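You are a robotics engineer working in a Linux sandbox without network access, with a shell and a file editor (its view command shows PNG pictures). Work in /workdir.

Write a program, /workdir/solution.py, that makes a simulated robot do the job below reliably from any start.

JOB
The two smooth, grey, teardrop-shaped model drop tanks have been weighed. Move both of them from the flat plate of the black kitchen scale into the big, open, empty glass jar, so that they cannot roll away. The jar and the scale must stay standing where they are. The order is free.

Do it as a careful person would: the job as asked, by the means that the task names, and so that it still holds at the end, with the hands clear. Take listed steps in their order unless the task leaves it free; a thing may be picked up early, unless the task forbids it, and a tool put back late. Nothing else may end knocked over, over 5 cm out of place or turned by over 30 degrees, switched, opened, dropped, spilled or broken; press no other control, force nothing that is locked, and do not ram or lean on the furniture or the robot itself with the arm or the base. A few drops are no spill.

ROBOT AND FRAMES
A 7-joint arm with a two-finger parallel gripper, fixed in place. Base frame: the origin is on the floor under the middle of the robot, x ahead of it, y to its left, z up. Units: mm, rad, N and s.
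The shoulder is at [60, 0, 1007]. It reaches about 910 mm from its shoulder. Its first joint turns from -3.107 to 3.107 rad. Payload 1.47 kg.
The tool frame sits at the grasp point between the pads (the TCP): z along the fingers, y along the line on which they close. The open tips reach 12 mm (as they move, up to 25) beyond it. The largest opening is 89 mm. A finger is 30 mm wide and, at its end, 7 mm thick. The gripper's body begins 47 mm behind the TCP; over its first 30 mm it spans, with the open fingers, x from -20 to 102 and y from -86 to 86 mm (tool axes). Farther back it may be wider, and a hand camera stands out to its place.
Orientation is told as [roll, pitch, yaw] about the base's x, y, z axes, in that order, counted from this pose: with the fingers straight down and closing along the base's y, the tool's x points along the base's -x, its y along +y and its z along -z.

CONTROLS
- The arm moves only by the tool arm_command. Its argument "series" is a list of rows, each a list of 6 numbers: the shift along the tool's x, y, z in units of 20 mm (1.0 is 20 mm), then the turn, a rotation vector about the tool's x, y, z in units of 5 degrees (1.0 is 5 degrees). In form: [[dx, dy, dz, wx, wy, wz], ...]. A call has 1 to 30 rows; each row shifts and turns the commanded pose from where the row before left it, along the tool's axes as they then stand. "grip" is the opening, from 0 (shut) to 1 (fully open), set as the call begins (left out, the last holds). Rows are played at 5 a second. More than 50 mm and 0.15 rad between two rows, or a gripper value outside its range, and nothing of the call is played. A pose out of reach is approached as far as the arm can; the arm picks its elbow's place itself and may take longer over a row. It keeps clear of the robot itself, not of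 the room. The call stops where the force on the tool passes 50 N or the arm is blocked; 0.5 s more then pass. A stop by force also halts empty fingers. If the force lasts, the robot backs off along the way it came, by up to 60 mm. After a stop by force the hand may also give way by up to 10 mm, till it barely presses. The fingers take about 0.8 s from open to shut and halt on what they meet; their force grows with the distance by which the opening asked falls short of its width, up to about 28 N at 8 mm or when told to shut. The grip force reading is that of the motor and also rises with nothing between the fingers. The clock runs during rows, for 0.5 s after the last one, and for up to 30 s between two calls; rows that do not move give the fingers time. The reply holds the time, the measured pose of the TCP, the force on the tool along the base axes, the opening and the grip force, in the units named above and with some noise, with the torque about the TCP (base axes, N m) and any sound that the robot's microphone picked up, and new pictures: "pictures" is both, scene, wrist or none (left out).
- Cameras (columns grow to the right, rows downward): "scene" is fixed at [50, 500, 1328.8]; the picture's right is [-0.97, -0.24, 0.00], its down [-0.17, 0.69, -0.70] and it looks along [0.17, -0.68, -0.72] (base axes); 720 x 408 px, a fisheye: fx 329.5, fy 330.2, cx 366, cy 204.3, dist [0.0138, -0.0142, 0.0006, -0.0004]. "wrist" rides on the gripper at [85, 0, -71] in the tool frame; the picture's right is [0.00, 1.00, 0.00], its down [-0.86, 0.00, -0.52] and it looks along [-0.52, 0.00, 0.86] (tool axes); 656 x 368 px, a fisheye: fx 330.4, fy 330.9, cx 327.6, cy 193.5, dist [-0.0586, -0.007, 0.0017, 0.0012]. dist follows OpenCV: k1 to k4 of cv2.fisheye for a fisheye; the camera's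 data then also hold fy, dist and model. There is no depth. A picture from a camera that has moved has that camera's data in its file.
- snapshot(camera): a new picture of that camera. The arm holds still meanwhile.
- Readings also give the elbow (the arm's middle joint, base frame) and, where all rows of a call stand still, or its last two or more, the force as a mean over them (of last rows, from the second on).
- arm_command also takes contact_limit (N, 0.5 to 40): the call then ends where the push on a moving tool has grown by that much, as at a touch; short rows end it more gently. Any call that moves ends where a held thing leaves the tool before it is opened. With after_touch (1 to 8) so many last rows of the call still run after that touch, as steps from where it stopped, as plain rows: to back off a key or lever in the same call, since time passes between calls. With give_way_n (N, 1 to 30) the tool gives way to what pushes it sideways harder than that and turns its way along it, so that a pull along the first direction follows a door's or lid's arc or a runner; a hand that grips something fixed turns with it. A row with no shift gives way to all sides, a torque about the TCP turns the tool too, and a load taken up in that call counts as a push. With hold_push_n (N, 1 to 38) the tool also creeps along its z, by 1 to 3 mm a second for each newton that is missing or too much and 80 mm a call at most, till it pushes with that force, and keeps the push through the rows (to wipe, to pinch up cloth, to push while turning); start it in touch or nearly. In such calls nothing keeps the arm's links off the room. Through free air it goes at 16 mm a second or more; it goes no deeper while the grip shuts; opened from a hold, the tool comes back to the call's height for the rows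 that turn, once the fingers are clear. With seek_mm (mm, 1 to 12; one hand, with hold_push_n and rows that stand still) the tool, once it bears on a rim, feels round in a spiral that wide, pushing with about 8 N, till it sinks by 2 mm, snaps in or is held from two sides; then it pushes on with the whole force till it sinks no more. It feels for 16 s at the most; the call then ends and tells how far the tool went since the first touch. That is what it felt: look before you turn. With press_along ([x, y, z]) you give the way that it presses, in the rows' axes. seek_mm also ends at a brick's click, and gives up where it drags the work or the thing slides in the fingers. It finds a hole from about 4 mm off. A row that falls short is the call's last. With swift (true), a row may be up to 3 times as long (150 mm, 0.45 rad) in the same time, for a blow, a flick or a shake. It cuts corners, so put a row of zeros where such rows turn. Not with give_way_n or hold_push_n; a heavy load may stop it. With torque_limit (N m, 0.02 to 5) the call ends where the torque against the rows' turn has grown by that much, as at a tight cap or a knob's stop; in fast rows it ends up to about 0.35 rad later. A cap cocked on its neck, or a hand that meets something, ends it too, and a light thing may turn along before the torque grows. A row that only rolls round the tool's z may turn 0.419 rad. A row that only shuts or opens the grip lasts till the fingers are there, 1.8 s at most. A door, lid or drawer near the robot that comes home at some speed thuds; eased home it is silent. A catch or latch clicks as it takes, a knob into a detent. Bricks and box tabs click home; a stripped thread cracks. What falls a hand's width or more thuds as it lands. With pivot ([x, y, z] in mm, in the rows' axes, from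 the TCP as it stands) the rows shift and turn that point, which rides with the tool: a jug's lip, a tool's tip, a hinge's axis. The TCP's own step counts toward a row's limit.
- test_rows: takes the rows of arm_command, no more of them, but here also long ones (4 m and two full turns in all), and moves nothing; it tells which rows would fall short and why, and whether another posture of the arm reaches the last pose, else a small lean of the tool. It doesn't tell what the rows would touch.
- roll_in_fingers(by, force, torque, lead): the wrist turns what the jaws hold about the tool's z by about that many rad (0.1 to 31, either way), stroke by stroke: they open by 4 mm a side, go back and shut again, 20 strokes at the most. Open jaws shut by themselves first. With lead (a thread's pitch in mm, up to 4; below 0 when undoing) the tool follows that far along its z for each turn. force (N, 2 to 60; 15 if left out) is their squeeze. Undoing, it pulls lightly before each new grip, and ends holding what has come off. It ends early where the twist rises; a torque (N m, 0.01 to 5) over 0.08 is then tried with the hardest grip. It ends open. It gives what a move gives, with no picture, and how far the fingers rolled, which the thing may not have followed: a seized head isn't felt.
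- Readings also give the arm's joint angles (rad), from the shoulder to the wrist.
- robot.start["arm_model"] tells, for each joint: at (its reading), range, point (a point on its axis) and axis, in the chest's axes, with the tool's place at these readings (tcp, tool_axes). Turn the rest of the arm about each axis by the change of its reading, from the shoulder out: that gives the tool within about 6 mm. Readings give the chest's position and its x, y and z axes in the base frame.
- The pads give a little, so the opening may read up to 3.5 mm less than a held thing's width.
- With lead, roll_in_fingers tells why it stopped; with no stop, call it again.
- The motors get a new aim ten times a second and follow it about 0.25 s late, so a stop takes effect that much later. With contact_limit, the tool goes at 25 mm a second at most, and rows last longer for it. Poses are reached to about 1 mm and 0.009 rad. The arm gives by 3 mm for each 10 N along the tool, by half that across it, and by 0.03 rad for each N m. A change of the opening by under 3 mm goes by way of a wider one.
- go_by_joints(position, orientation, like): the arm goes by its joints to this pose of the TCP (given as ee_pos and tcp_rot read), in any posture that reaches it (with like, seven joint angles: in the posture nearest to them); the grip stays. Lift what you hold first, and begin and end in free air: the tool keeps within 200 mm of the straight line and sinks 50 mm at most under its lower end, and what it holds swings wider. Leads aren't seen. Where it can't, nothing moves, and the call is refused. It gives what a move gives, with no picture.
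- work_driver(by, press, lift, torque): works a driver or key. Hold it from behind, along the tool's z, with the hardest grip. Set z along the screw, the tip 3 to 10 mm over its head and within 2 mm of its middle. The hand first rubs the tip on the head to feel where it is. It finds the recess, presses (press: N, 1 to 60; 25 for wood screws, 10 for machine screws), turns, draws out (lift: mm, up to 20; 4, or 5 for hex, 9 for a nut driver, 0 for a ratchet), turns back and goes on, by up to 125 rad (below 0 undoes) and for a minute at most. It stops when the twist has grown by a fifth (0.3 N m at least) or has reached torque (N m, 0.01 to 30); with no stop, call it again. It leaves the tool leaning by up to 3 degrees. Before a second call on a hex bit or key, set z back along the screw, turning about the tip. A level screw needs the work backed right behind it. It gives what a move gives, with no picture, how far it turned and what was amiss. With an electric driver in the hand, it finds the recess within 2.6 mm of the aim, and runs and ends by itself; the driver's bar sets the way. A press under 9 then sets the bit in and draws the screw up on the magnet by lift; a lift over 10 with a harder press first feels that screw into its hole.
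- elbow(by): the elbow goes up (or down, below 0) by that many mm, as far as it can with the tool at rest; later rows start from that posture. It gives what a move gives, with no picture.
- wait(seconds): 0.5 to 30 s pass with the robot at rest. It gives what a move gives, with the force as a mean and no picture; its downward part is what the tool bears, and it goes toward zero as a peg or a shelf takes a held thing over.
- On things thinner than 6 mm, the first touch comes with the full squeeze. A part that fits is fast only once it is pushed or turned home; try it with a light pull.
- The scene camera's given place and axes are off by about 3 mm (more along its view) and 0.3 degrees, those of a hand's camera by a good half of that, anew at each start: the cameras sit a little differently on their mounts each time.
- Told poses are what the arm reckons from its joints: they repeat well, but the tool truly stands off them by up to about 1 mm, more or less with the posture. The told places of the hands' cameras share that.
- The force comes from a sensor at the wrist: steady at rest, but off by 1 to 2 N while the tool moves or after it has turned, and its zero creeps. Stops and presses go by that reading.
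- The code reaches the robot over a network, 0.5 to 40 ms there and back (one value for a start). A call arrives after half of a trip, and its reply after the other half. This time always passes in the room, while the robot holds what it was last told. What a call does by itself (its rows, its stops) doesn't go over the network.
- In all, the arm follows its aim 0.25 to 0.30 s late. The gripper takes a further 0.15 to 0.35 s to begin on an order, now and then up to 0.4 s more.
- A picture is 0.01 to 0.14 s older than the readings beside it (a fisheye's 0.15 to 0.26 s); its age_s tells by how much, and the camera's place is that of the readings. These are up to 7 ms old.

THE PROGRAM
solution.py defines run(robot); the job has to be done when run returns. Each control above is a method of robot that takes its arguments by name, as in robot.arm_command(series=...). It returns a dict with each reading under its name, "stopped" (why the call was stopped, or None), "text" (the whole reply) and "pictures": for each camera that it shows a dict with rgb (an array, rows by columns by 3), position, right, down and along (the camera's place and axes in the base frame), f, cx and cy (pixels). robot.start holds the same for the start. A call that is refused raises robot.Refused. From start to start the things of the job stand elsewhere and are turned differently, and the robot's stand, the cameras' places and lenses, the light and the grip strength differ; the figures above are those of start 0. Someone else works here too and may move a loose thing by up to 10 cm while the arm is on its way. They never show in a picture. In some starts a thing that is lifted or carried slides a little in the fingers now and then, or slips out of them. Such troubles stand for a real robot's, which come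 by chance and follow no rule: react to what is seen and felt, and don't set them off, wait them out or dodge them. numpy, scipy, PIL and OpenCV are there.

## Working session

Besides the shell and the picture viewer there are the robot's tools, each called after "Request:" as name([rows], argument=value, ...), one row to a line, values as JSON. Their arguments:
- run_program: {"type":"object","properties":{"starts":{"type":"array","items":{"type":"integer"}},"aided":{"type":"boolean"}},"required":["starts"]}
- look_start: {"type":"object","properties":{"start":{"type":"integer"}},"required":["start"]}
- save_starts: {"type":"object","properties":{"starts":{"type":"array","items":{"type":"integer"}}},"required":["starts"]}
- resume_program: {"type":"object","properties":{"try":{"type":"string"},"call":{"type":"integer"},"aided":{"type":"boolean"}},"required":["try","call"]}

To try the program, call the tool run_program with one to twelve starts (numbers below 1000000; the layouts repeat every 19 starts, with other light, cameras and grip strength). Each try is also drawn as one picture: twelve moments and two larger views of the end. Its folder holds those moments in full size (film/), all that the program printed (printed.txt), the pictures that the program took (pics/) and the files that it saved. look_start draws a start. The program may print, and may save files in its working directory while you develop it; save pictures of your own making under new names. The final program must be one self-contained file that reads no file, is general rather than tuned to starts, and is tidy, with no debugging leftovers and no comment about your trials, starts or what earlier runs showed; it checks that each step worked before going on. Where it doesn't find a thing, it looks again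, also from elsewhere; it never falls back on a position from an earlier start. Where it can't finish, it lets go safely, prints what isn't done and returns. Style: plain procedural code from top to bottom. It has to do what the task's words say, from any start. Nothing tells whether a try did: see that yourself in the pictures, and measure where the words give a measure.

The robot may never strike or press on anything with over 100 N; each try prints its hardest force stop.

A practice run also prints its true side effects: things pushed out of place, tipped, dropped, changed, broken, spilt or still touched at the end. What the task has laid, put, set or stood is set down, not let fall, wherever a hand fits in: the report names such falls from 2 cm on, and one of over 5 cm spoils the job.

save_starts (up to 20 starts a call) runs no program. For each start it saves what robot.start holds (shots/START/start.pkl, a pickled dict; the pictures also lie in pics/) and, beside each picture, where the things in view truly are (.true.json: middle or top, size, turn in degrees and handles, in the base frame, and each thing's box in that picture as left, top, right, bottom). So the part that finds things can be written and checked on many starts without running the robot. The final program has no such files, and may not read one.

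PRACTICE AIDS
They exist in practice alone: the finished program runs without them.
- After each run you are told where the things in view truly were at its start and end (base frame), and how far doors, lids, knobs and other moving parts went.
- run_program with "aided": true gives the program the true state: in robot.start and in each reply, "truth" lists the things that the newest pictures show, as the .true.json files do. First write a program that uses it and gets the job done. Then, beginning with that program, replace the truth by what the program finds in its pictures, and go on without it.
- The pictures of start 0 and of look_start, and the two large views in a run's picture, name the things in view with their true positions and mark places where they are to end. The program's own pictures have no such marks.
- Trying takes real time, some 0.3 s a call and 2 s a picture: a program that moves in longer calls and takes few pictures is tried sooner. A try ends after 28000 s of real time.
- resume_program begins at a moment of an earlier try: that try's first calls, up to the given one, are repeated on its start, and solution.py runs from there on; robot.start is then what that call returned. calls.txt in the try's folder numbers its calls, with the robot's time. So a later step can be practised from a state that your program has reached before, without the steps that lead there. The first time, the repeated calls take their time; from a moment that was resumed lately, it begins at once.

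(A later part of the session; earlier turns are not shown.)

```bash
cd /workdir; cat dev/p3*.py dev/p4*.py
```

```text
# ---------------------------------------------------------------- seeing

def project(view, points):
    """Pixels (column, row) of points in a fisheye picture."""
    q = (points - view["position"]) @ np.array([view["right"], view["down"], view["along"]]).T
    off_axis = np.hypot(q[..., 0], q[..., 1]) + 1e-9
    angle = np.arctan2(off_axis, q[..., 2])
    gain = angle * np.polyval([*view["dist"][::-1], 1], np.minimum(angle, 1.5) ** 2) / off_axis
    return np.stack([view["cx"] + view["f"] * gain * q[..., 0],
                     view["cy"] + view["fy"] * gain * q[..., 1]], -1)


def sample(image, pixels):
    return map_coordinates(image, [pixels[..., 1], pixels[..., 0]], order=1)


def edge_field(shade, seen, faintest):
    """Edges as complex numbers of twice their direction; faint and strong ones count alike."""
    smooth = cv2.GaussianBlur(shade, (0, 0), 1.1)
    slope = (cv2.Scharr(smooth, -1, 1, 0) + 1j * cv2.Scharr(smooth, -1, 0, 1)) / 32
    crisp = cv2.morphologyEx(np.abs(slope), cv2.MORPH_TOPHAT, np.ones((5, 5))) ** 2  # no soft shadows
    strength = crisp / (cv2.dilate(crisp, np.ones((5, 5))) + faintest ** 2)
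    return -seen * strength * np.exp(2j * np.angle(slope))


def blank_out(view, shapes):
    """The view without what these convex sets of points hide."""
    hidden = np.zeros(view["seen"].shape, np.uint8)
    for points in shapes:
        pixels = project(view, points.reshape(-1, 3)).astype(np.int32)
        cv2.fillConvexPoly(hidden, cv2.convexHull(pixels), 1)
    seen = view["seen"] * (1 - cv2.dilate(hidden, np.ones((15, 15))))
    edges = {}
    for kind, image, faintest in (("solid", "shade", 0.012), ("glass", "shade", 0.004), ("label", "yellow", 0.006)):
        edges[kind, "sharp"] = edge_field(view[image], seen, faintest)
        edges[kind, "soft"] = gaussian_filter(edges[kind, "sharp"], 2)
    return dict(view, seen=seen, edges=edges)


def make_view(reply, mount_error):
    """The hand camera's picture with its edges, the fingers and the lens's border left out."""
    view = dict(reply["pictures"]["wrist"])
    rgb = view["rgb"].astype(np.float32) + 10
    view["shade"] = np.log(rgb.mean(2))
    view["yellow"] = np.log(rgb[..., :2].mean(2) / rgb[..., 2])
    rows, columns = np.indices(view["shade"].shape)
    in_lens = np.hypot(columns - view["cx"], rows - view["cy"]) < 0.98 * view["f"]
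    view["seen"] = in_lens.astype(np.float32)
    position, axes = view["tool"] = tool_pose(reply)
    view["position"] = view["position"] + axes @ mount_error
    fingers = position + finger_points(reply["width"]) @ axes.T
    return blank_out(view, [*fingers[:, :9], *fingers[:, 8:]])


def edge_score(views, outline, field="sharp", kind="solid"):
    """How well outline(camera) -> (points, tangents, weights) lies on edges: 0 to 1."""
    total, count, whole = 0.0, 0.0, 0.0
    for view in views:
        points, tangents, weights = outline(view["position"])
        pixels = project(view, points)
        way = unit(project(view, points + 0.2 * tangents) - pixels) @ [1, -1j]
        total += (weights * (sample(view["edges"][kind, field], pixels) * way ** 2).real).sum(-1)
        count += (weights * sample(view["seen"], pixels)).sum(-1)
        whole += points.shape[-2]
    return total / np.maximum(count, 0.45 * whole)


def climb(score, start, steps):
    """Maximise score(rows of parameters, field) near start. Returns (score, parameters)."""
    moves = np.array(list(itertools.product((0, -1, 1), repeat=len(start)))) * steps
    best = np.array(start, float)
    for field, size in (("soft", 1), ("sharp", 0.5), ("sharp", 0.25), ("sharp", 0.1)):
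        for _ in range(6):
            scores = score(best + size * moves, field)
            best = best + size * moves[scores.argmax()]
            if scores.argmax() == 0:
                break
    return scores.max(), best


def find_mount_error(replies):
    """How far the camera sits off its told place, from where it shows the wide open fingers."""
    lines = np.array([[(15, 52.2, -25), (15, 52.2, -10)], [(15, 51.2, -5), (15, 51.2, 8)],
                      [(15, 50.2, 9.4), (15, 46.5, 9.4)], [(9, 44.4, 10.4), (-10, 44.4, 10.4)],
                      [(-15.1, 44.4, 4), (-15.1, 44.4, -12)]])
    lines = np.vstack([lines, lines * [1, -1, 1]])
    points = np.linspace(lines[:, 0], lines[:, 1], 10, axis=1).reshape(-1, 3)
    ways = np.repeat(unit(lines[:, 1] - lines[:, 0]), 10, 0)
    views = []
    for reply in replies:
        view = make_view(reply, np.zeros(3))
        position, axes = view["tool"]
        view.update({name: view[name] @ axes for name in ("right", "down", "along")},
                    position=(view["position"] - position) @ axes, seen=np.ones_like(view["seen"]))
        views.append(blank_out(view, []))

    def score(rows, field):
        return edge_score(views, lambda camera: (points - rows[:, None], ways, 1.0), field)

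    grid = np.array(list(itertools.product(np.arange(-7.5, 8, 1.5), repeat=3)))
    quality, error = climb(score, grid[score(grid, "soft").argmax()], [0.7] * 3)
    DEBUG.append(("mount", quality, error))  #DEV
    return error if quality > 0.4 else np.zeros(3)


def search_flat(views, middle, radius, shape, count):
    """The likeliest (x, y, bearing) of a flat closed outline in the level plane round middle."""
    step = 2.0
    line = np.arange(-radius, radius, step)
    grid = middle + np.stack(np.meshgrid(line, line, 0.0), -1)[:, :, 0]
    field, cover = 0.0, 0.0
    for view in views:
        pixels = project(view, grid)
        seen = cv2.erode(sample(view["seen"], pixels), np.ones((5, 5)))
        field += edge_field(sample(cv2.blur(view["shade"], (3, 3)), pixels), seen, 0.015)
        cover += seen
    field /= cover + 0.5
    corners = shape @ [1, 1j] / step
    points, ways = (corners + np.roll(corners, 1)) / 2, corners - np.roll(corners, 1)
    half = int(np.abs(points).max()) + 3
    best, best_angle = np.zeros(field.shape), np.zeros(field.shape)
    for angle in np.radians(np.arange(0, 360, 4)):
        at = points * np.exp(1j * angle) + (half + 0.5) * (1 + 1j)
        match = 1.0
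        for side, side_ways in zip(np.split(at, 2), np.split(ways, 2)):  # both sides have to show
            stencil = np.zeros((2 * half + 1, 2 * half + 1), complex)
            stencil[side.imag.astype(int), side.real.astype(int)] = np.exp(2j * (np.angle(side_ways) + angle))
            match *= np.maximum(cv2.filter2D(field.real, -1, stencil.real)
                                + cv2.filter2D(field.imag, -1, stencil.imag), 0)
        best_angle[match > best] = angle
        best = np.maximum(best, match)
    places = []
    for _ in range(count):
        peak = np.unravel_index(best.argmax(), best.shape)
        places.append([*grid[peak][:2], best_angle[peak]])
        best[flat_distance(grid, grid[peak]) < 18] = 0
    return places


def shade_at(views, points):
    """Median log brightness of the points that are seen; NaN if none is."""
    shades = []
    for view in views:
        pixels = project(view, points)
        shades.extend(sample(view["shade"], pixels)[sample(view["seen"], pixels) > 0.99])
    return np.median(shades) if shades else np.nan


def find_scale(views, near, radius):
    """The scale as (middle of its plate, its axes), or None."""
    side = np.linspace(-1, 1, 20, endpoint=False)
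    border = np.concatenate([(1 + 1j * side) * 1j ** k for k in range(4)])
    shape = np.column_stack([border.real, border.imag]) * PLATE_HALF
    rim = np.column_stack([shape, np.zeros(len(shape))])
    ways = unit(np.roll(rim, -1, 0) - rim)

    def score(rows, field):
        axes = turn(-rows[:, 2:] * UP)
        points = (rows * [1, 1, 0] + PLATE_Z * UP)[:, None] + rim @ axes
        return edge_score(views, lambda camera: (points, ways @ axes, 1.0), field)

    for place in search_flat(views, np.array([*near[:2], PLATE_Z]), radius, shape, 4):
        quality, (x, y, angle) = climb(score, place, [2, 2, 0.02])
        middle = np.array([x, y, PLATE_Z])
        axes = turn(angle * UP)
        plate, around = (shade_at(views, middle + k * rim @ axes.T) for k in (0.8, 1.25))
        if quality > 0.2 and around - plate > 0.5:
            ends = [shade_at(views, middle + k * axes @ DISPLAY_AT + disc(11, 2)) for k in (1, -1)]
            display, far_end = np.nan_to_num(ends, nan=plate + 0.3)
            return middle, axes if display > far_end else axes * [-1, -1, 1]
    return None


def tank_outline(tails, axes, camera):
    """The silhouettes of tanks as the camera sees them."""
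    stations = np.tile(np.linspace(5, 99, 24), 2)
    sides = np.repeat([-1, 1], len(stations) // 2)
    radii = tank_radius(stations)
    slopes = (tank_radius(stations + 2) - tank_radius(stations - 2)) / 4
    sight = tails - camera
    along = (sight * axes).sum(-1, keepdims=True)
    across = sight - along * axes
    cosines = (slopes * (along + stations) - radii) / (np.linalg.norm(across, axis=-1)[:, None] + 1e-6)
    weights = np.abs(cosines) < 1
    cosines = np.clip(cosines, -1, 1)
    away, axes = unit(across)[:, None], axes[:, None]
    outward = cosines[..., None] * away + (sides * np.sqrt(1 - cosines ** 2))[..., None] * np.cross(axes, away)
    points = tails[:, None] + stations[:, None] * axes + radii[:, None] * outward
    return points, unit(np.cross(outward - slopes[:, None] * axes, points - camera)), weights


def tank_seams(tails, axes, camera):
    """Both edges of the two dark seams round each tank's belly, on the camera's side."""
    stations = np.repeat([58.3, 59.5, 79.7, 81.1], 8)[:, None]
    angles = np.tile(np.linspace(-1, 1, 8), 4)[:, None]
    aside, axes = unit(np.cross(axes, camera - tails))[:, None], axes[:, None]
    outward = np.cos(angles) * np.cross(aside, axes) + np.sin(angles) * aside
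    return tails[:, None] + stations * axes + tank_radius(stations) * outward, np.cross(axes, outward), 1.0


def fit_tank(views, poses, start, steps):
    """Fit a tank whose poses(rows of parameters) -> (tails, axes), beginning at start."""
    def score(rows, field):
        return edge_score(views, lambda camera: tank_outline(*poses(rows), camera), field)

    tails, axes = poses(climb(score, start, steps)[1][None])
    return tails[0], axes[0]


def is_grey(views, tank):
    """Whether the tank's body has the hue of the white bench and is darker, yet not black."""
    ratios = []
    for view in views:
        pixels = project(view, tank[0] + np.arange(20, 95, 3)[:, None] * tank[1])
        columns, rows = pixels[sample(view["seen"], pixels) > 0.99].astype(int).T
        low, high = np.percentile(view["shade"][view["seen"] > 0], [80, 96])
        bench = np.median(view["rgb"][(view["shade"] >= low) & (view["shade"] <= high)], 0)
        ratios.extend(np.log((view["rgb"][rows, columns] + 1.0) / (bench + 1.0)))
    if not ratios:
        return False
    DEBUG.append(("colour", np.percentile(np.ptp(ratios, axis=1), 80), np.median(ratios)))  #DEV
    return np.percentile(np.ptp(ratios, axis=1), 80) < 0.3 and -1.3 < np.median(ratios) < 0


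def tank_evidence(views, tank):
    """The edge score of the weaker parts of a tank's outline; one chance edge doesn't raise it."""
    def outline(camera):
        return [part[0].reshape(8, 6, *part.shape[2:])
                for part in tank_outline(tank[0][None], tank[1][None], camera)]

    return np.sort(edge_score(views, outline))[:5].mean()


def distinct_tanks(views, candidates, least):
    """The well seen, grey candidates that don't overlap a better one."""
    tanks = []
    evidence = np.array([tank_evidence(views, tank) for tank in candidates])
    for index in np.argsort(-evidence):
        tank = candidates[index]
        if all(gap_between_tanks(tank, other) > -5 for other in tanks):
            DEBUG.append(("tank", evidence[index], tank_middle(tank)))  #DEV
            if evidence[index] > least and is_grey(views, tank):
                tanks.append(tank)
    return tanks


def refit_lying_tank(views, tank):
    """The tank's pose near the given one; two views also tell whether it is propped up on something."""
    middle, axis = tank_middle(tank), tank[1]

    def poses(rows):
        axes = unit(axis + rows[:, 3:] @ [np.cross(UP, axis), UP])
        middles = np.maximum(middle + rows[:, :3], [-np.inf, -np.inf, BENCH_Z + TANK_RADIUS - 1])
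        return middles - TANK_LENGTH / 2 * axes, axes

    free = len(views) > 1
    grid = np.array([[*shift[:2], lift, swing, 0] for shift in disc(21, 3) for swing in np.linspace(-0.24, 0.24, 7)
                     for lift in ((-10, -5, 0, 5, 10) if free else (0,))])
    scores = edge_score(views, lambda camera: tank_outline(*poses(grid), camera), "soft")
    return fit_tank(views, poses, grid[scores.argmax()], [2, 2, 2 * free, 0.04, 0.04 * free])


def find_lying_tanks(views, scale, near, radius, least):
    """The tanks that lie on the scale or on the bench round a place, the clearest first."""
    stations = np.linspace(0, TANK_LENGTH, 40)
    flank = np.column_stack([stations - TANK_LENGTH / 2, tank_radius(stations)])
    shape = np.vstack([flank, flank[::-1] * [1, -1]])
    fits = []
    for ground in (PLATE_Z, BENCH_Z):
        height = (ground + TANK_RADIUS) * UP

        def poses(rows):
            axes = level(rows[:, 2])
            return rows * [1, 1, 0] + height - TANK_LENGTH / 2 * axes, axes

        for x, y, angle in search_flat(views, near * [1, 1, 0] + height, radius, shape, 10):
            reverse = [*([x, y, 0] + 18 * level(angle))[:2], angle + np.pi]
            for start in ([x, y, angle], reverse):
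                tank = fit_tank(views, poses, start, [2, 2, 0.04])
                if (beyond_plate(tank[0] + BELLY * tank[1], scale) < 3) == (ground == PLATE_Z):
                    fits.append(tank)
    return distinct_tanks(views, fits, least)


def jar_outline(feet, camera):
    """The edges that glass jars standing at these places show to the camera."""
    sight = bearing(feet - camera)[:, None]
    distance = flat_distance(feet, camera)[:, None]
    arcs = [(28.0, JAR_HEIGHT, np.linspace(-np.pi, np.pi, 30, endpoint=False)),  # rim
            (33.3, 72.0, np.outer([-1, 1], np.linspace(0.9, 1.7, 6)).ravel()),  # shoulders
            (33.5, 2.0, np.pi + np.linspace(-1.4, 1.4, 22)),  # near side of the foot
            (29.0, JAR_FLOOR, np.linspace(-1.1, 1.1, 10))]  # far side of the floor
    points = [radius * level(sight + angles) + height * UP for radius, height, angles in arcs]
    tangents = [level(sight + angles + np.pi / 2) for _, _, angles in arcs]
    weights = [np.ones(part.shape[:2]) for part in points]
    graze = np.arccos(-JAR_RADIUS / np.maximum(distance, JAR_RADIUS))
    wall_weight = np.clip(2 * (distance - JAR_RADIUS) / (camera[2] - BENCH_Z), 0, 2)
    for side in (-1, 1):
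        wall = JAR_RADIUS * level(sight + side * graze) + np.linspace(6, 66, 10)[:, None] * UP
        points.append(wall)
        tangents.append(np.broadcast_to(UP, wall.shape))
        weights.append(np.broadcast_to(wall_weight, wall.shape[:2]))
    return feet[:, None] + np.hstack(points), np.hstack(tangents), np.hstack(weights)


def label_score(views, foot):
    """How well the outline of the jar's tape label shows, whichever way the jar is turned."""
    facing = np.radians(np.arange(0, 360, 4))[:, None]
    arc = facing + np.tile(np.linspace(-0.82, 0.82, 12), 2)
    ends = facing + np.repeat([-0.87, 0.87], 3)
    heights = np.concatenate([np.repeat([34, 56.5], 12), np.tile([38, 45, 52], 2)])
    points = foot + JAR_RADIUS * level(np.hstack([arc, ends])) + heights[:, None] * UP
    tangents = np.hstack([level(arc + np.pi / 2), np.broadcast_to(UP, (*ends.shape, 3))])
    return edge_score(views, lambda camera: (points, tangents, 1.0), kind="label").max()


def fit_jar(views, near, radius):
    """The best place for the jar's foot within a radius. Returns (score, foot)."""
    def score(rows, field):
        feet = np.column_stack([rows, np.full(len(rows), BENCH_Z)])
        return edge_score(views, lambda camera: jar_outline(feet, camera), field, "glass")

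    grid = (near + disc(radius, 5 if radius > 150 else 3))[:, :2]
    scores = np.concatenate([score(grid[i:i + 1000], "soft") for i in range(0, len(grid), 1000)])
    fits = []
    while len(fits) < 8 and scores.max() > -1:
        peak = grid[scores.argmax()]
        quality, (x, y) = climb(score, peak, [2, 2])
        foot = np.array([x, y, BENCH_Z])
        fits.append((quality + 0.4 * label_score(views, foot), foot))
        scores[flat_distance(grid, peak) < 10] = -1
    q, f = max(fits, key=lambda fit: fit[0])  #DEV
    DEBUG.append(("jar", q, max([0] + [q for q, p in fits if flat_distance(p, f) > 15]), f[:2]))  #DEV
    return max(fits, key=lambda fit: fit[0])


def find_standing_tanks(views, jar):
    """The tanks that stand in the jar, on their noses or on their tails."""
    grid = np.array([[*low[:2], *high[:2], JAR_FLOOR] for low in disc(27, 4.5) for high in disc(25, 4.5)])
    fits = []
    for on_nose in (False, True):
        def poses(rows):
            low = jar + rows[:, [0, 1, 4]]
            upward = unit(jar + rows[:, 2:] * [1, 1, 0] + JAR_HEIGHT * UP - low)
            return (low + TANK_LENGTH * upward, -upward) if on_nose else (low, upward)

        scores = edge_score(views, lambda camera: tank_outline(*poses(grid), camera), "soft")
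        for _ in range(4 if on_nose else 14):
            peak = grid[scores.argmax()]
            fits.append(fit_tank(views, poses, peak, [2, 2, 2, 2, 1.5]))
            scores[np.linalg.norm(grid - peak, axis=1) < 16] = -1
    fits = [tank for tank in fits if flat_distance(tank_middle(tank), jar) < MOUTH_RADIUS]
    return distinct_tanks(views, fits, 0.15)[:TANK_COUNT]


def find_held_tank(view, before):
    """The held tank's pose in the tool's axes. One picture tells depth poorly, so it keeps near before."""
    position, axes = view["tool"]
    belly = (before[0] + BELLY * before[1]) * [1, 0, 1]

    def poses(rows):
        swing, skew, ahead, across = rows.T[..., None]
        slant = slant_of(before) + swing
        tailward = unit(np.hstack([np.cos(slant), skew, np.sin(slant)]))
        return belly + (BELLY + ahead) * tailward + across * np.cross([0, 1, 0], tailward), -tailward

    def score(rows, field):
        tails, ways = (part @ axes.T for part in poses(rows))
        fit = sum(share * edge_score([view], lambda camera: edges(position + tails, ways, camera), field, "glass")
                  for share, edges in ((0.7, tank_outline), (0.3, tank_seams)))
        return fit - np.abs(rows) @ [0.4, 0, 0.003, 0.015]

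    grid = np.array(list(itertools.product(np.linspace(-0.5, 0.5, 27), np.linspace(-0.12, 0.12, 7),
                                           np.arange(-12, 13, 2), (-6, -3, 0))))
    quality, best = climb(score, grid[score(grid, "soft").argmax()], [0.02, 0.02, 1, 1.5])
    DEBUG.append(("held", quality, best * [57.3, 1, 1, 1]))  #DEV
    tails, ways = poses(best[None])
    return (tails[0], ways[0]) if quality > 0.15 else before


def without_held_tank(view, held):
    """The view without what the tank in the hand hides."""
    tail, axis = carried(held, view["tool"])
    outline = tank_outline(tail[None], axis[None], view["position"])[0]
    return blank_out(view, [np.vstack([outline[0], tail + TANK_LENGTH * axis])])


# ---------------------------------------------------------------- planning

def heading_and_lean(pose):
    """Split the tool's turn into a heading, counted from outward, and the lean that remains."""
    whole = pose[1] @ tool_axes(0, 0).T
    _, _, z, w = Rotation.from_matrix(whole).as_quat()
    twist = 2 * np.arctan2(z, w)
    lean = Rotation.from_matrix(turn(-twist * UP) @ whole).as_rotvec()
    return wrap(twist - bearing(pose[0] - SHOULDER) - 0.3) + 0.3, lean


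def stretch(pose):
    """How far from the shoulder the wrist joint has to be; it sits 76 mm off the tool's axis."""
    arm = (pose[0] - SHOULDER) @ pose[1] - [0, 0, 247]
    return np.hypot(np.hypot(arm[0], arm[1]) - 76, arm[2])


def reachable(pose, spare=0.0):
    return stretch(pose) < REACH - spare and abs(heading_and_lean(pose)[0]) < WIDEST_HEADING


def drawn_in(pose):
    """The pose, moved toward the robot as far as it takes to reach it."""
    position, axes = pose
    inward = -level(bearing(position - SHOULDER))
    while stretch((position, axes)) > REACH:
        position = position + inward
    return position, axes


def hand_clearance(pose, opening, scene, other_tanks):
    """The least room that the hand has on coming straight down to a pose and closing there."""
    position, axes = pose
    fingers = np.vstack([finger_points(width).reshape(-1, 3) for width in (opening, opening - 14)])
    body = np.mgrid[-20:21:20, -65:66:26, -77:-46:30].reshape(3, -1).T
    camera = np.mgrid[40:103:31, -30:31:30, -90:-46:43].reshape(3, -1).T
    shank = np.mgrid[-45:46:45, -55:56:22, -200:-79:30].reshape(3, -1).T
    wrist = disc(120, 30) - 240 * UP
    points = position + np.vstack([fingers, body, camera, shank, wrist]) @ axes.T
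    heights = points[:, 2]
    middle, scale_axes = scene["scale"]
    gaps = [np.maximum(flat_distance(points, scene["jar"]) - JAR_RADIUS - 5, heights - BENCH_Z - 115),
            np.where(heights < PLATE_Z + 4.5, flat_distance(points, middle + scale_axes @ BUTTON_AT) - 16, 99),
            np.where(heights < PLATE_Z + 1, beyond_plate(points, scene["scale"]) - 4, 99)]
    for tank in other_tanks:
        gaps.append(gap_to_tank(np.maximum(points, [-np.inf, -np.inf, tank[0][2]]), tank) - 1)
    return np.min(gaps)


def grip_pose(tank, grip):
    """The tool's pose for a grip on a lying tank, the fingers' lowest corner just off the ground."""
    tail, axis = tank
    tilt, roll = np.radians(grip["tilt"]), np.radians(grip["roll"])
    depth = TANK_RADIUS - 1 - (grip["opening"] / 2 + 7) * abs(np.sin(roll))
    station = BELLY - grip["way"] * 15 * (1 - grip["tilt"] / 45) ** 2  # the belly lies well within the pads
    axes = turn(roll * axis) @ tool_axes(bearing(grip["way"] * axis), tilt)
    over_corner = np.array([-15 + depth * np.sin(tilt), 0, 25 - depth * np.cos(tilt)])
    return tail + station * axis - axes @ over_corner, axes


def plan_grip(tank, for_jar, scene, other_tanks, spare=0.0):
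    """The best grip for standing a tank in the jar, or else for turning it round. None if there is none."""
    if for_jar:
        choices = itertools.product((0,), (38, 30), (42, 36, 30), (-1,))
    else:
        choices = itertools.product((0, 7, -7, 14, -14), (38, 30), (0, 12, 24, 36), (1, -1))
    best, least = None, 0.0
    for roll, opening, tilt, way in choices:
        grip = {"for_jar": for_jar, "roll": roll, "opening": opening, "tilt": tilt, "way": way}
        pose = grip_pose(tank, grip)
        if reachable(pose, spare) and reachable(raised(pose, 45), spare):
            room = hand_clearance(pose, opening, scene, other_tanks) - spare / 2
            if room > 3:
                return grip
            if room > least:
                best, least = grip, room
    return best


def plan_lay_down(held, pose, scene, other_tanks):
    """A pose that lays the held tank on a free part of the plate, its tail pointing outward."""
    axis = pose[1] @ held[1]
    droop = np.clip(np.arcsin(axis[2]), -0.2, 0.2)
    levelled = turn(droop * unit(np.cross(UP, axis))) @ pose[1]
    body = held[0] + TANK_STATIONS[:, None] * held[1]
    lowest = min((body @ levelled[2] - TANK_RADII).min(), (finger_points(32) @ levelled[2]).min() - 1)
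    middle, scale_axes = scene["scale"]
    options = []
    for x, y, angle in itertools.product(range(-45, 46, 15), range(-60, 61, 15), range(0, 360, 15)):
        axes = turn(np.radians(angle) * UP) @ levelled
        position = middle + scale_axes @ [x, y, 0] - axes @ (held[0] + BELLY * held[1])
        goal = np.array([*position[:2], PLATE_Z - lowest]), axes
        tank = carried(held, goal)
        gaps = [gap_between_tanks(tank, other) for other in other_tanks]
        if min([gap_to_tank(middle + scale_axes @ BUTTON_AT, tank), *gaps]) > 22 and reachable(raised(goal, 45)):
            off_outward = abs(wrap(bearing(-tank[1]) - bearing(position - SHOULDER)))
            swing = abs(heading_and_lean(goal)[0] - heading_and_lean(pose)[0])
            cost = 60 * max(off_outward, 1.0) + 20 * swing + 0.5 * np.hypot(x, y) + 0.3 * stretch(goal)
            options.append((cost, goal, tank))
    options.sort(key=lambda option: option[0])
    free = [(goal, tank) for _, goal, tank in options if hand_clearance(goal, 36, scene, other_tanks) > 5]
    for goal, (tail, axis) in free:
        lying = np.array([*tail[:2], PLATE_Z + TANK_RADIUS]), level(bearing(axis))
        if plan_grip(lying, True, scene, other_tanks, spare=15):
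            return goal
    return min((goal for goal, _ in free), key=stretch, default=None)


def plan_insertion(held, width, scene, heading_now, tried):
    """The pose at which to let go in the jar: as low as leaves room all round. None if there is none."""
    jar = scene["jar"]
    fingers = finger_points(width + RELEASE).reshape(-1, 3)
    stations = np.arange(0, TANK_LENGTH, 5)
    swept = tank_radius(np.maximum(stations, 30))

    def lay_out(rows, heading):
        """Rows hold the tank's place in the mouth, its lean and its height over the jar's floor."""
        axes = turn(np.column_stack([rows[:, 2:4], 0 * rows[:, 0]])) @ tool_axes(heading, slant_of(held) - np.pi / 2)
        ways = axes @ held[1]
        in_mouth = jar + rows[:, :3] * [1, 1, 0] + JAR_HEIGHT * UP
        tails = in_mouth + ways * ((JAR_FLOOR + rows[:, 4] - JAR_HEIGHT) / ways[:, 2])[:, None]
        positions = tails - axes @ held[0]
        hand = positions[:, None] + fingers @ axes.transpose(0, 2, 1)
        body = tails[:, None] + stations[:, None] * ways[:, None]
        room = np.minimum(gap_to_glass(hand, jar).min(1), (gap_to_glass(body, jar) - swept).min(1))
        cost = np.abs(rows[:, 4]) + 1.5 * np.maximum(5 - room, 0) ** 2 + 20 * (ways[:, :2] ** 2).sum(1)
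        cost += 500 * np.maximum(axes[:, 2, 2] + np.cos(np.radians(52)), 0)  # keeps the camera off the bench
        for other in scene["inside"][:TANK_COUNT - 1]:
            cost += 0.05 * np.maximum(2 - (gap_to_tank(body, other) - tank_radius(stations)).min(1), 0) ** 2
            cost += 0.3 * np.maximum(5 - gap_to_tank(hand, other).min(1), 0) ** 2
        return cost, room, positions, axes

    options = []
    for degrees in (-145, -120, -95, -70, -45, -15, 15, 45, 70, 95, 120, 145):
        heading = bearing(jar - SHOULDER) + np.radians(degrees)
        start = [*(-10 * level(heading))[:2], 0, 0, 32]
        _, best = climb(lambda rows, _: -lay_out(rows, heading)[0], start, [2, 2, 0.04, 0.04, 2])
        cost, room, position, axes = (part[0] for part in lay_out(best[None], heading))
        above = position + LEAD_IN * axes @ held[1], axes
        if room > 2 and best[4] < LONGEST_DROP and reachable((position, axes)) and reachable(above):
            cost += 1.5 * abs(np.radians(degrees) - heading_now)
            cost += 20 * sum(axes[:, 0] @ earlier[1][:, 0] > 0.9 for earlier in tried)
            options.append((cost, (position, axes)))
            DEBUG.append(("option", degrees, cost, room, best))  #DEV
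    return min(options, key=lambda option: option[0])[1] if options else None
```

```bash
cd /workdir; cat dev/p5*.py dev/p6*.py; cat dev/devtail.py
```

```text
# ---------------------------------------------------------------- moving
# arm is a dict of the robot, its newest reply, the hand camera's mount error and
# the held tank's pose in the tool's axes (None while the hand is empty).

def rows_between(start, goal, step):
    """Rows along a straight line, kept within reach; the hand turns the way that its last joint allows."""
    (heading, lean), (goal_heading, goal_lean) = heading_and_lean(start), heading_and_lean(goal)
    heading += bearing(start[0] - SHOULDER)
    goal_heading += bearing(goal[0] - SHOULDER)
    angle = np.hypot(goal_heading - heading, np.linalg.norm(goal_lean - lean))
    count = int(np.hypot(np.linalg.norm(goal[0] - start[0]) / step, angle / 0.11)) + 1
    rows, (position, axes) = [], start
    for share in np.arange(1, count + 1) / count:
        following = drawn_in((start[0] + share * (goal[0] - start[0]),
                              turn((heading + share * (goal_heading - heading)) * UP)
                              @ turn(lean + share * (goal_lean - lean)) @ tool_axes(0, 0)))
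        spin = Rotation.from_matrix(axes.T @ following[1]).as_rotvec(degrees=True)
        rows.append(np.concatenate([(following[0] - position) @ axes / 20, spin / 5]).tolist())
        position, axes = following
    return rows


def where(arm):
    return tool_pose(arm["reply"])


def short_of(arm, goal):
    """How far the tool is from a pose; a turn counts as it moves a point 100 mm out."""
    position, axes = where(arm)
    return max(np.linalg.norm(position - goal[0]), 100 * Rotation.from_matrix(axes.T @ goal[1]).magnitude())


def command(arm, rows, **options):
    """Play rows and notice a tank that has left the fingers."""
    reply = arm["reply"] = arm["robot"].arm_command(series=rows, **options)
    if arm["held"] and reply["width"] < GRIP_OPENING + 1:
        print("The tank has slipped out of the fingers.")
        DEBUG.append(("note", "LOST%s" % np.round(reply["ee_pos"])))  #DEV
        arm["held"] = None
    return reply


def move(arm, goal, step=30.0, **options):
    """Go straight to a pose. Tells whether the tool got there."""
    rows = rows_between(where(arm), goal, step)
    for first in range(0, len(rows), 30):
        if command(arm, rows[first:first + 30], **options)["stopped"]:
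            DEBUG.append(("STOP", arm["reply"]["clock"], arm["reply"]["stopped"][:110], short_of(arm, goal), arm["reply"]["joint angles"]))  #DEV
            break
    DEBUG.append(("move", arm["reply"]["clock"], where(arm)[0], short_of(arm, goal), np.array(arm["reply"]["joint angles"]), arm["reply"]["width"]))  #DEV
    return short_of(arm, goal) < 4


def feel_to(arm, goal):
    """Go slowly to a pose and stop at a touch."""
    return move(arm, goal, step=4.0, contact_limit=TOUCH)


def rise(arm):
    position, axes = where(arm)
    if position[2] < TRAVEL_Z - 5:
        move(arm, drawn_in((np.array([*position[:2], TRAVEL_Z]), axes)), step=20.0)


def travel(arm, goal):
    """Go to a pose high above the bench, in another posture of the arm if need be."""
    rise(arm)
    if move(arm, goal) or move(arm, goal):
        return True
    orientation = Rotation.from_matrix(goal[1] @ TOOL_DOWN.T).as_euler("xyz")
    try:
        arm["reply"] = arm["robot"].go_by_joints(position=goal[0].tolist(), orientation=orientation.tolist())
        DEBUG.append(("JOINTS", arm["reply"]["joint angles"]))  #DEV
    except arm["robot"].Refused:
        DEBUG.append(("REFUSED",))  #DEV
        return False
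    return short_of(arm, goal) < 4


def come_down_to(arm, goal):
    """Travel to above a pose and sink to it."""
    above = drawn_in(raised(goal, max(TRAVEL_Z - goal[0][2], 0)))
    return travel(arm, above) and move(arm, goal, step=15.0)


def set_opening(arm, width):
    arm["held"] = None
    return command(arm, [[0.0] * 6] * 3, grip=float(min(width / FULL_OPENING, 1)))["width"]


def take_picture(arm):
    reply = command(arm, [[0.0] * 6], pictures="wrist")
    SHOTS.append((len(DEBUG), arm["reply"])); DEBUG.append(("pic", len(SHOTS) - 1))  #DEV
    return reply


def look(arm):
    """A new view. A held tank is measured afresh and left out of it."""
    view = make_view(take_picture(arm), arm["mount_error"])
    if arm["held"]:
        arm["held"] = find_held_tank(view, arm["held"])
        DEBUG.append(("heldat", tank_middle(arm["held"]), arm["held"][1]))  #DEV
        return without_held_tank(view, arm["held"])
    return view


def overhead_pose(spot, height):
    """The pose in which the camera looks straight down on a spot from this far over the bench."""
    outward = bearing(spot - SHOULDER)
    position = np.array([*spot[:2], BENCH_Z + height - 104]) - 37 * level(outward)
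    return drawn_in((position, tool_axes(outward, np.radians(31))))


def look_down_on(arm, spot, height):
    travel(arm, overhead_pose(spot, height))
    return look(arm)


# ---------------------------------------------------------------- the job
# scene is a dict of what was last seen: the scale, the jar's foot and the tanks inside it.

def around_robot(degrees, radius):
    return SHOULDER + radius * level(np.radians(degrees))


def survey(arm, scene):
    """Look over the bench, farther and farther round, till the scale and the jar are found."""
    set_opening(arm, FULL_OPENING)
    for degrees, radius in ((45, 570), (45, 430), (45, 700), (80, 570), (10, 570), (-30, 570)):
        replies = []
        for aside in (20, 0, -20):
            travel(arm, overhead_pose(around_robot(degrees + aside, radius), 375))
            replies.append(take_picture(arm))
        if not arm["mount_error"].any():
            arm["mount_error"] = find_mount_error(replies)
        views = [make_view(reply, arm["mount_error"]) for reply in replies]
        scene["scale"] = find_scale(views, around_robot(degrees, radius), 420) or scene["scale"]
        quality, jar = fit_jar(views, around_robot(degrees, radius), 380)
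        if quality > 0.28:
            scene["jar"] = jar
        if scene["scale"] is not None and scene["jar"] is not None:
            return True
    return False


def clear_of_jar(tanks, jar):
    """Seen from the side, a tank in the jar can look like one that lies behind it."""
    return [tank for tank in tanks if gap_to_tank(np.array([*jar[:2], tank[0][2]]), tank) > JAR_RADIUS - 6]


def look_twice(arm, spot):
    sideways = level(bearing(spot - SHOULDER) + np.pi / 2)
    return [look_down_on(arm, spot + aside * sideways, 295) for aside in (45, -45)]


def search_scale(arm, scene):
    """The tanks on and near the scale."""
    views = look_twice(arm, scene["scale"][0])
    scene["scale"] = find_scale(views, scene["scale"][0], 280) or scene["scale"]
    return clear_of_jar(find_lying_tanks(views, scene["scale"], scene["scale"][0], 220, 0.26), scene["jar"])


def search_bench(arm, scene):
    """Look for a stray tank, round the jar and the scale first, and take a closer look at what may be one."""
    spots = [around_robot(degrees, radius) for radius, order in ((500, 1), (720, -1))
             for degrees in (10, 28, 45, 62, 80)[::order]]
    checked = []
    for spot in [scene["jar"], scene["scale"][0], *spots]:
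        view = look_down_on(arm, spot, 300)
        for tank in clear_of_jar(find_lying_tanks([view], scene["scale"], spot, 240, 0.14), scene["jar"])[:3]:
            if all(flat_distance(tank_middle(tank), other) > 20 for other in checked):
                checked.append(tank_middle(tank))
                views = look_twice(arm, tank_middle(tank))
                guesses = tank, (tank[0] + (TANK_LENGTH + 18) * tank[1], -tank[1])
                tanks = distinct_tanks(views, [refit_lying_tank(views, guess) for guess in guesses], 0.22)
                if tanks:
                    return tanks
    return []


def inspect_jar(arm, scene, heading):
    """Look at the jar from two sides and note its place and contents. Tells whether it was there."""
    for _ in range(3):
        axes = tool_axes(bearing(scene["jar"] - SHOULDER) + heading, np.radians(-10))
        views = []
        for aside in (-75, 75):
            travel(arm, drawn_in((scene["jar"] + 230 * UP + axes @ [35, aside, 0], axes)))
            views.append(look(arm))
        quality, jar = fit_jar(views, scene["jar"], 140)
        if quality < 0.25:
            heading = -heading
            continue
        shift, scene["jar"] = flat_distance(jar, scene["jar"]), jar
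        if shift < 25:
            scene["inside"] = find_standing_tanks(views, jar)
            DEBUG.append(("inside", [tank_middle(t) for t in scene["inside"]]))  #DEV
            return True
    return False


def nearer_side(arm):
    """The heading for looking at the jar that takes the smaller turn of the hand."""
    return np.copysign(np.radians(115), heading_and_lean(where(arm))[0])


def pick_up(arm, tank, grip):
    """Take a lying tank and lift it a little; arm["held"] tells whether that worked."""
    set_opening(arm, grip["opening"])
    if not come_down_to(arm, raised(grip_pose(tank, grip), 45)):
        return
    views = [look(arm)]
    expected, tank = tank, refit_lying_tank(views, tank)
    DEBUG.append(("hover", tank_evidence(views, tank), tank_middle(tank), tank_middle(expected)))  #DEV
    if tank_evidence(views, tank) < 0.15 or flat_distance(tank[0], expected[0]) > 10:
        print("The tank isn't seen where it was; looking again.")
        return
    pose = grip_pose(tank, grip)
    if move(arm, raised(pose, 28), step=8.0) and feel_to(arm, pose):
        if 18 < set_opening(arm, GRIP_OPENING) < 26:
            position, axes = where(arm)
            arm["held"] = (tank[0] - position) @ axes, tank[1] @ axes
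        else:
            print("The fingers didn't close on the tank's belly; looking again.")
            set_opening(arm, grip["opening"])
    move(arm, raised(where(arm), 45), step=8.0)


def lay_on_scale(arm, scene, other_tanks, picked_at):
    """Lay the held tank down so that it can be taken for the jar, or else back where it was."""
    goal = plan_lay_down(arm["held"], picked_at, scene, other_tanks) or picked_at
    above = raised(goal, 45)
    way = np.linspace(where(arm)[0], above[0], 20)
    if flat_distance(way, scene["jar"]).min() > 150 and abs(way[0, 2] - way[-1, 2]) < 10:
        move(arm, above, step=15.0)
    if arm["held"] and (short_of(arm, above) < 4 or come_down_to(arm, above)):
        feel_to(arm, goal)
    elif arm["held"] and come_down_to(arm, raised(picked_at, 45)):
        feel_to(arm, picked_at)
    set_opening(arm, arm["reply"]["width"] + 14)
    move(arm, raised(where(arm), 45), step=8.0)


def follow_jar(view, jar):
    """The jar's place if the view shows it about where it was, else None."""
    here, foot = fit_jar([view], jar, 4)
    anywhere, _ = fit_jar([view], jar, 110)
    return foot if flat_distance(foot, jar) < 8 and here > max(0.12, 0.75 * anywhere) else None


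def lower_into_jar(arm, goal, scene):
    """Lower the tank along its own axis, watching it and the jar. Tells whether it may be let go."""
    planned, way = arm["held"], goal[1] @ arm["held"][1]
    for back in (62, 30, 0):
        if not feel_to(arm, (goal[0] + back * way, goal[1])) and short_of(arm, goal) > 6:
            print("The tank didn't get down into the jar; looking again.")
            return False
        jar = follow_jar(look(arm), scene["jar"])
        if jar is None:
            print("The jar isn't seen where it was; looking again.")
            return False
        if not arm["held"] or (back and np.linalg.norm(np.cross(arm["held"][0] - planned[0], planned[1])) > 10):
            print("The tank isn't held as it was; looking again.")
            return False
        goal, scene["jar"] = (goal[0] + jar - scene["jar"], goal[1]), jar
    return True


def stand_in_jar(arm, scene):
    """Stand the held tank in the jar. Tells whether it was let go there."""
    tried = []
    for attempt in range(5):
        if not arm["held"] or (attempt and not inspect_jar(arm, scene, nearer_side(arm))):
            break
        heading = heading_and_lean(where(arm))[0]
        goal = arm["held"] and plan_insertion(arm["held"], arm["reply"]["width"], scene, heading, tried)
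        if not goal:
            continue
        tried.append(goal)
        lead_in = LEAD_IN * goal[1] @ arm["held"][1]
        if travel(arm, (goal[0] + lead_in, goal[1])):
            lowered = lower_into_jar(arm, goal, scene)
            if lowered:
                set_opening(arm, arm["reply"]["width"] + RELEASE)
                take_picture(arm)  #DEV
            position, axes = where(arm)
            move(arm, (position + lead_in * (1 - (position - goal[0])[2] / lead_in[2]), axes), step=6.0)
            if lowered:
                return True
    return False


def choose_grip(tanks, scene, straight_to_jar):
    """Of the lying tanks, one that can be taken: (tank, grip, the other tanks), or None."""
    for for_jar in (straight_to_jar, not straight_to_jar):
        for tank in tanks:
            others = [other for other in tanks if other is not tank]
            grip = plan_grip(tank, for_jar, scene, others)
            if grip:
                return tank, grip, others
    return None


def move_tanks(arm):
    """Do the job. Returns what isn't done, or None."""
    scene = {"scale": None, "jar": None, "inside": []}
    if not survey(arm, scene):
        return "the scale and the jar weren't both found, so no tank was moved"
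    misses, let_go = 0, 0
    for _ in range(16):
        rise(arm)
        set_opening(arm, FULL_OPENING)
        tanks = search_scale(arm, scene)
        if not tanks:
            for degrees in (115, 60, -115):
                if len(scene["inside"]) < let_go:
                    inspect_jar(arm, scene, np.radians(degrees))
            if min(len(scene["inside"]), let_go) < TANK_COUNT:
                tanks = search_bench(arm, scene)
        if not tanks:
            break
        choice = choose_grip(tanks, scene, misses % 3 < 2)
        if choice is None:
            return "a tank lies where the hand can't take it safely"
        tank, grip, others = choice
        DEBUG.append(("grip", tank_middle(tank), grip))  #DEV
        pick_up(arm, tank, grip)
        misses = 0 if arm["held"] else misses + 1
        if misses:
            continue
        picked_at = raised(where(arm), -45)
        if grip["for_jar"]:
            let_go += stand_in_jar(arm, scene)
        if arm["held"]:
            lay_on_scale(arm, scene, others, picked_at)
        if grip["for_jar"] and not inspect_jar(arm, scene, nearer_side(arm)):
            scene["jar"] = None
            if not survey(arm, scene):
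                return "the jar is no longer to be found"
    if len(scene["inside"]) < TANK_COUNT:
        return f"only {len(scene['inside'])} of the {TANK_COUNT} tanks can be seen in the jar"
    return None


def run(robot):
    arm = {"robot": robot, "reply": robot.start, "mount_error": np.zeros(3), "held": None}
    undone = move_tanks(arm)
    rise(arm)
    print(f"Not done: {undone}." if undone else "Both tanks stand in the jar.")

DEBUG, SHOTS = [], []
_run = run
def run(robot):
    import pickle
    try:
        _run(robot)
    finally:
        pickle.dump((DEBUG, SHOTS), open("log.pkl", "wb"))
```

Request:
run_program(starts=[38,20,21,26,27,29])

```text
start 38: the program ran to its end; ended at 220 s after 105 calls; force stops 0; side effects: none; picture: runs/011_start38/film.png
truly, at the start (base frame, mm): model drop tank middle [549.0, 333.0, 769.0], turned -120.0 degrees; waste jar middle [374.0, 490.0, 786.0], turned 48.0 degrees; model drop tank middle [615.0, 296.0, 769.0], turned -167.0 degrees; paint stirrer middle [396.0, 686.0, 742.0], turned -47.0 degrees
truly, at the end (base frame, mm): model drop tank middle [389.0, 481.0, 794.0], turned 28.0 degrees; waste jar middle [374.0, 489.0, 786.0], turned 47.0 degrees; model drop tank middle [372.0, 486.0, 787.0], turned -41.0 degrees; kitchen scale tare button middle [558.0, 240.0, 759.0], slid to -0.0 (shut 0.0, open 2.0); kitchen scale middle [580.0, 340.0, 749.0], turned -45.0 degrees; art brush middle [615.0, 502.0, 745.0], turned -37.0 degrees; left model wing middle [815.0, 292.0, 747.0], turned -45.0 degrees; sponge middle [778.0, 538.0, 756.0]; spare mixing cup middle [565.0, 693.0, 759.0], turned 35.0 degrees; spare mixing cup middle [502.0, 693.0, 759.0], turned -5.0 degrees
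truly, parts that move: kitchen scale tare button slides from 0 (shut) to 2 (open) mm: -0 at the start, -0 to -0 on the way, -0 at the end
Both tanks stand in the jar.

start 20: the program ran to its end; ended at 177 s after 88 calls; force stops 0; side effects: none; picture: runs/011_start20/film.png
truly, at the start (base frame, mm): model drop tank middle [529.0, 379.0, 769.0], turned -118.0 degrees; waste jar middle [452.0, 509.0, 786.0], turned 149.0 degrees; model drop tank middle [587.0, 284.0, 769.0], turned -61.0 degrees
truly, at the end (base frame, mm): model drop tank middle [439.0, 517.0, 794.0], turned 129.0 degrees; waste jar middle [453.0, 509.0, 786.0], turned 149.0 degrees; model drop tank middle [457.0, 504.0, 791.0], turned 122.0 degrees; kitchen scale tare button middle [558.0, 240.0, 759.0], slid to -0.0 (shut 0.0, open 2.0); kitchen scale middle [580.0, 340.0, 749.0], turned -45.0 degrees; art brush middle [615.0, 502.0, 745.0], turned -37.0 degrees; left model wing middle [815.0, 292.0, 747.0], turned -45.0 degrees; sponge middle [778.0, 538.0, 756.0]; spare mixing cup middle [565.0, 693.0, 759.0], turned 35.0 degrees; spare mixing cup middle [502.0, 693.0, 759.0], turned -5.0 degrees
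truly, parts that move: kitchen scale tare button slides from 0 (shut) to 2 (open) mm: -0 at the start, -0 to -0 on the way, -0 at the end; shaker switch turns from -14 (shut) to 14 (open) degrees: -14 at the start, -14 to -14 on the way, -14 at the end
Both tanks stand in the jar.

start 21: the program ran to its end; ended at 179 s after 86 calls; force stops 0; side effects: none; picture: runs/011_start21/film.png
truly, at the start (base frame, mm): model drop tank middle [551.0, 414.0, 769.0], turned -157.0 degrees; waste jar middle [364.0, 545.0, 786.0], turned 137.0 degrees; model drop tank middle [554.0, 310.0, 769.0], turned 28.0 degrees; kitchen scale tare button middle [522.0, 275.0, 759.0], slid to -0.0 (shut 0.0, open 2.0); kitchen scale middle [544.0, 375.0, 749.0], turned -45.0 degrees
truly, at the end (base frame, mm): model drop tank middle [369.0, 533.0, 790.0], turned 12.0 degrees; waste jar middle [364.0, 545.0, 786.0], turned 137.0 degrees; model drop tank middle [359.0, 551.0, 792.0], turned -29.0 degrees; kitchen scale tare button middle [522.0, 275.0, 759.0], slid to -0.0 (shut 0.0, open 2.0); kitchen scale middle [544.0, 375.0, 749.0], turned -45.0 degrees; art brush middle [580.0, 538.0, 745.0], turned -37.0 degrees; left model wing middle [779.0, 327.0, 747.0], turned -45.0 degrees; sponge middle [742.0, 573.0, 756.0]; spare mixing cup middle [530.0, 729.0, 759.0], turned 35.0 degrees
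truly, parts that move: kitchen scale tare button slides from 0 (shut) to 2 (open) mm: -0 at the start, -0 to -0 on the way, -0 at the end
Both tanks stand in the jar.

start 26: the program ran to its end; ended at 142 s after 69 calls; force stops 0; side effects: none; picture: runs/011_start26/film.png
truly, at the start (base frame, mm): model drop tank middle [571.0, 381.0, 769.0], turned -64.0 degrees; waste jar middle [291.0, 392.0, 786.0], turned 131.0 degrees; model drop tank middle [576.0, 271.0, 769.0], turned 156.0 degrees; kitchen scale tare button middle [522.0, 205.0, 759.0], slid to -0.0 (shut 0.0, open 2.0); kitchen scale middle [544.0, 304.0, 749.0], turned -45.0 degrees
truly, at the end (base frame, mm): model drop tank middle [296.0, 399.0, 788.0], turned 137.0 degrees; waste jar middle [291.0, 392.0, 786.0], turned 131.0 degrees; model drop tank middle [282.0, 382.0, 789.0], turned 147.0 degrees; kitchen scale tare button middle [522.0, 205.0, 759.0], slid to -0.0 (shut 0.0, open 2.0); kitchen scale middle [544.0, 304.0, 749.0], turned -45.0 degrees; art brush middle [580.0, 467.0, 745.0], turned -37.0 degrees; left model wing middle [779.0, 257.0, 747.0], turned -45.0 degrees; sponge middle [742.0, 502.0, 756.0]; spare mixing cup middle [530.0, 658.0, 759.0], turned 35.0 degrees; spare mixing cup middle [466.0, 658.0, 759.0], turned -5.0 degrees
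truly, parts that move: kitchen scale tare button slides from 0 (shut) to 2 (open) mm: -0 at the start, -0 to -0 on the way, -0 at the end; airbrush trigger slides from 0 (shut) to 4 (open) mm: -0 at the start, -0 to -0 on the way, -0 at the end
Both tanks stand in the jar.

start 27: the program ran to its end; ended at 179 s after 86 calls; force stops 0; side effects: none; picture: runs/011_start27/film.png
truly, at the start (base frame, mm): model drop tank middle [651.0, 370.0, 769.0], turned -21.0 degrees; waste jar middle [384.0, 450.0, 786.0], turned -67.0 degrees; model drop tank middle [602.0, 286.0, 769.0], turned -154.0 degrees; kitchen scale tare button middle [558.0, 240.0, 759.0], slid to -0.0 (shut 0.0, open 2.0)
truly, at the end (base frame, mm): model drop tank middle [384.0, 455.0, 787.0], turned 144.0 degrees; waste jar middle [384.0, 452.0, 786.0], turned -68.0 degrees; model drop tank middle [367.0, 449.0, 794.0], turned -157.0 degrees; kitchen scale tare button middle [558.0, 240.0, 759.0], slid to -0.0 (shut 0.0, open 2.0); kitchen scale middle [580.0, 339.0, 749.0], turned -45.0 degrees; art brush middle [615.0, 502.0, 745.0], turned -37.0 degrees; left model wing middle [815.0, 292.0, 747.0], turned -45.0 degrees; sponge middle [778.0, 537.0, 756.0]; spare mixing cup middle [566.0, 693.0, 759.0], turned 35.0 degrees; spare mixing cup middle [502.0, 693.0, 759.0], turned -5.0 degrees
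truly, parts that move: kitchen scale tare button slides from 0 (shut) to 2 (open) mm: -0 at the start, -0 to -0 on the way, -0 at the end
Both tanks stand in the jar.

start 29: the program ran to its end; ended at 175 s after 86 calls; force stops 0; side effects: none; picture: runs/011_start29/film.png
truly, at the start (base frame, mm): model drop tank middle [583.0, 368.0, 769.0], turned -61.0 degrees; waste jar middle [384.0, 583.0, 786.0], turned -168.0 degrees; model drop tank middle [686.0, 403.0, 769.0], turned -151.0 degrees
truly, at the end (base frame, mm): model drop tank middle [380.0, 579.0, 788.0], turned 141.0 degrees; waste jar middle [385.0, 583.0, 786.0], turned -168.0 degrees; model drop tank middle [399.0, 593.0, 794.0], turned 91.0 degrees; kitchen scale tare button middle [593.0, 275.0, 759.0], slid to -0.0 (shut 0.0, open 2.0); kitchen scale middle [615.0, 375.0, 749.0], turned -45.0 degrees; art brush middle [650.0, 538.0, 745.0], turned -37.0 degrees; left model wing middle [850.0, 327.0, 747.0], turned -45.0 degrees; sponge middle [813.0, 573.0, 756.0]; spare mixing cup middle [601.0, 729.0, 759.0], turned 35.0 degrees
truly, parts that move: kitchen scale tare button slides from 0 (shut) to 2 (open) mm: -0 at the start, -0 to -0 on the way, -0 at the end; airbrush trigger slides from 0 (shut) to 4 (open) mm: -0 at the start, -0 to -0 on the way, -0 at the end
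Both tanks stand in the jar.
```

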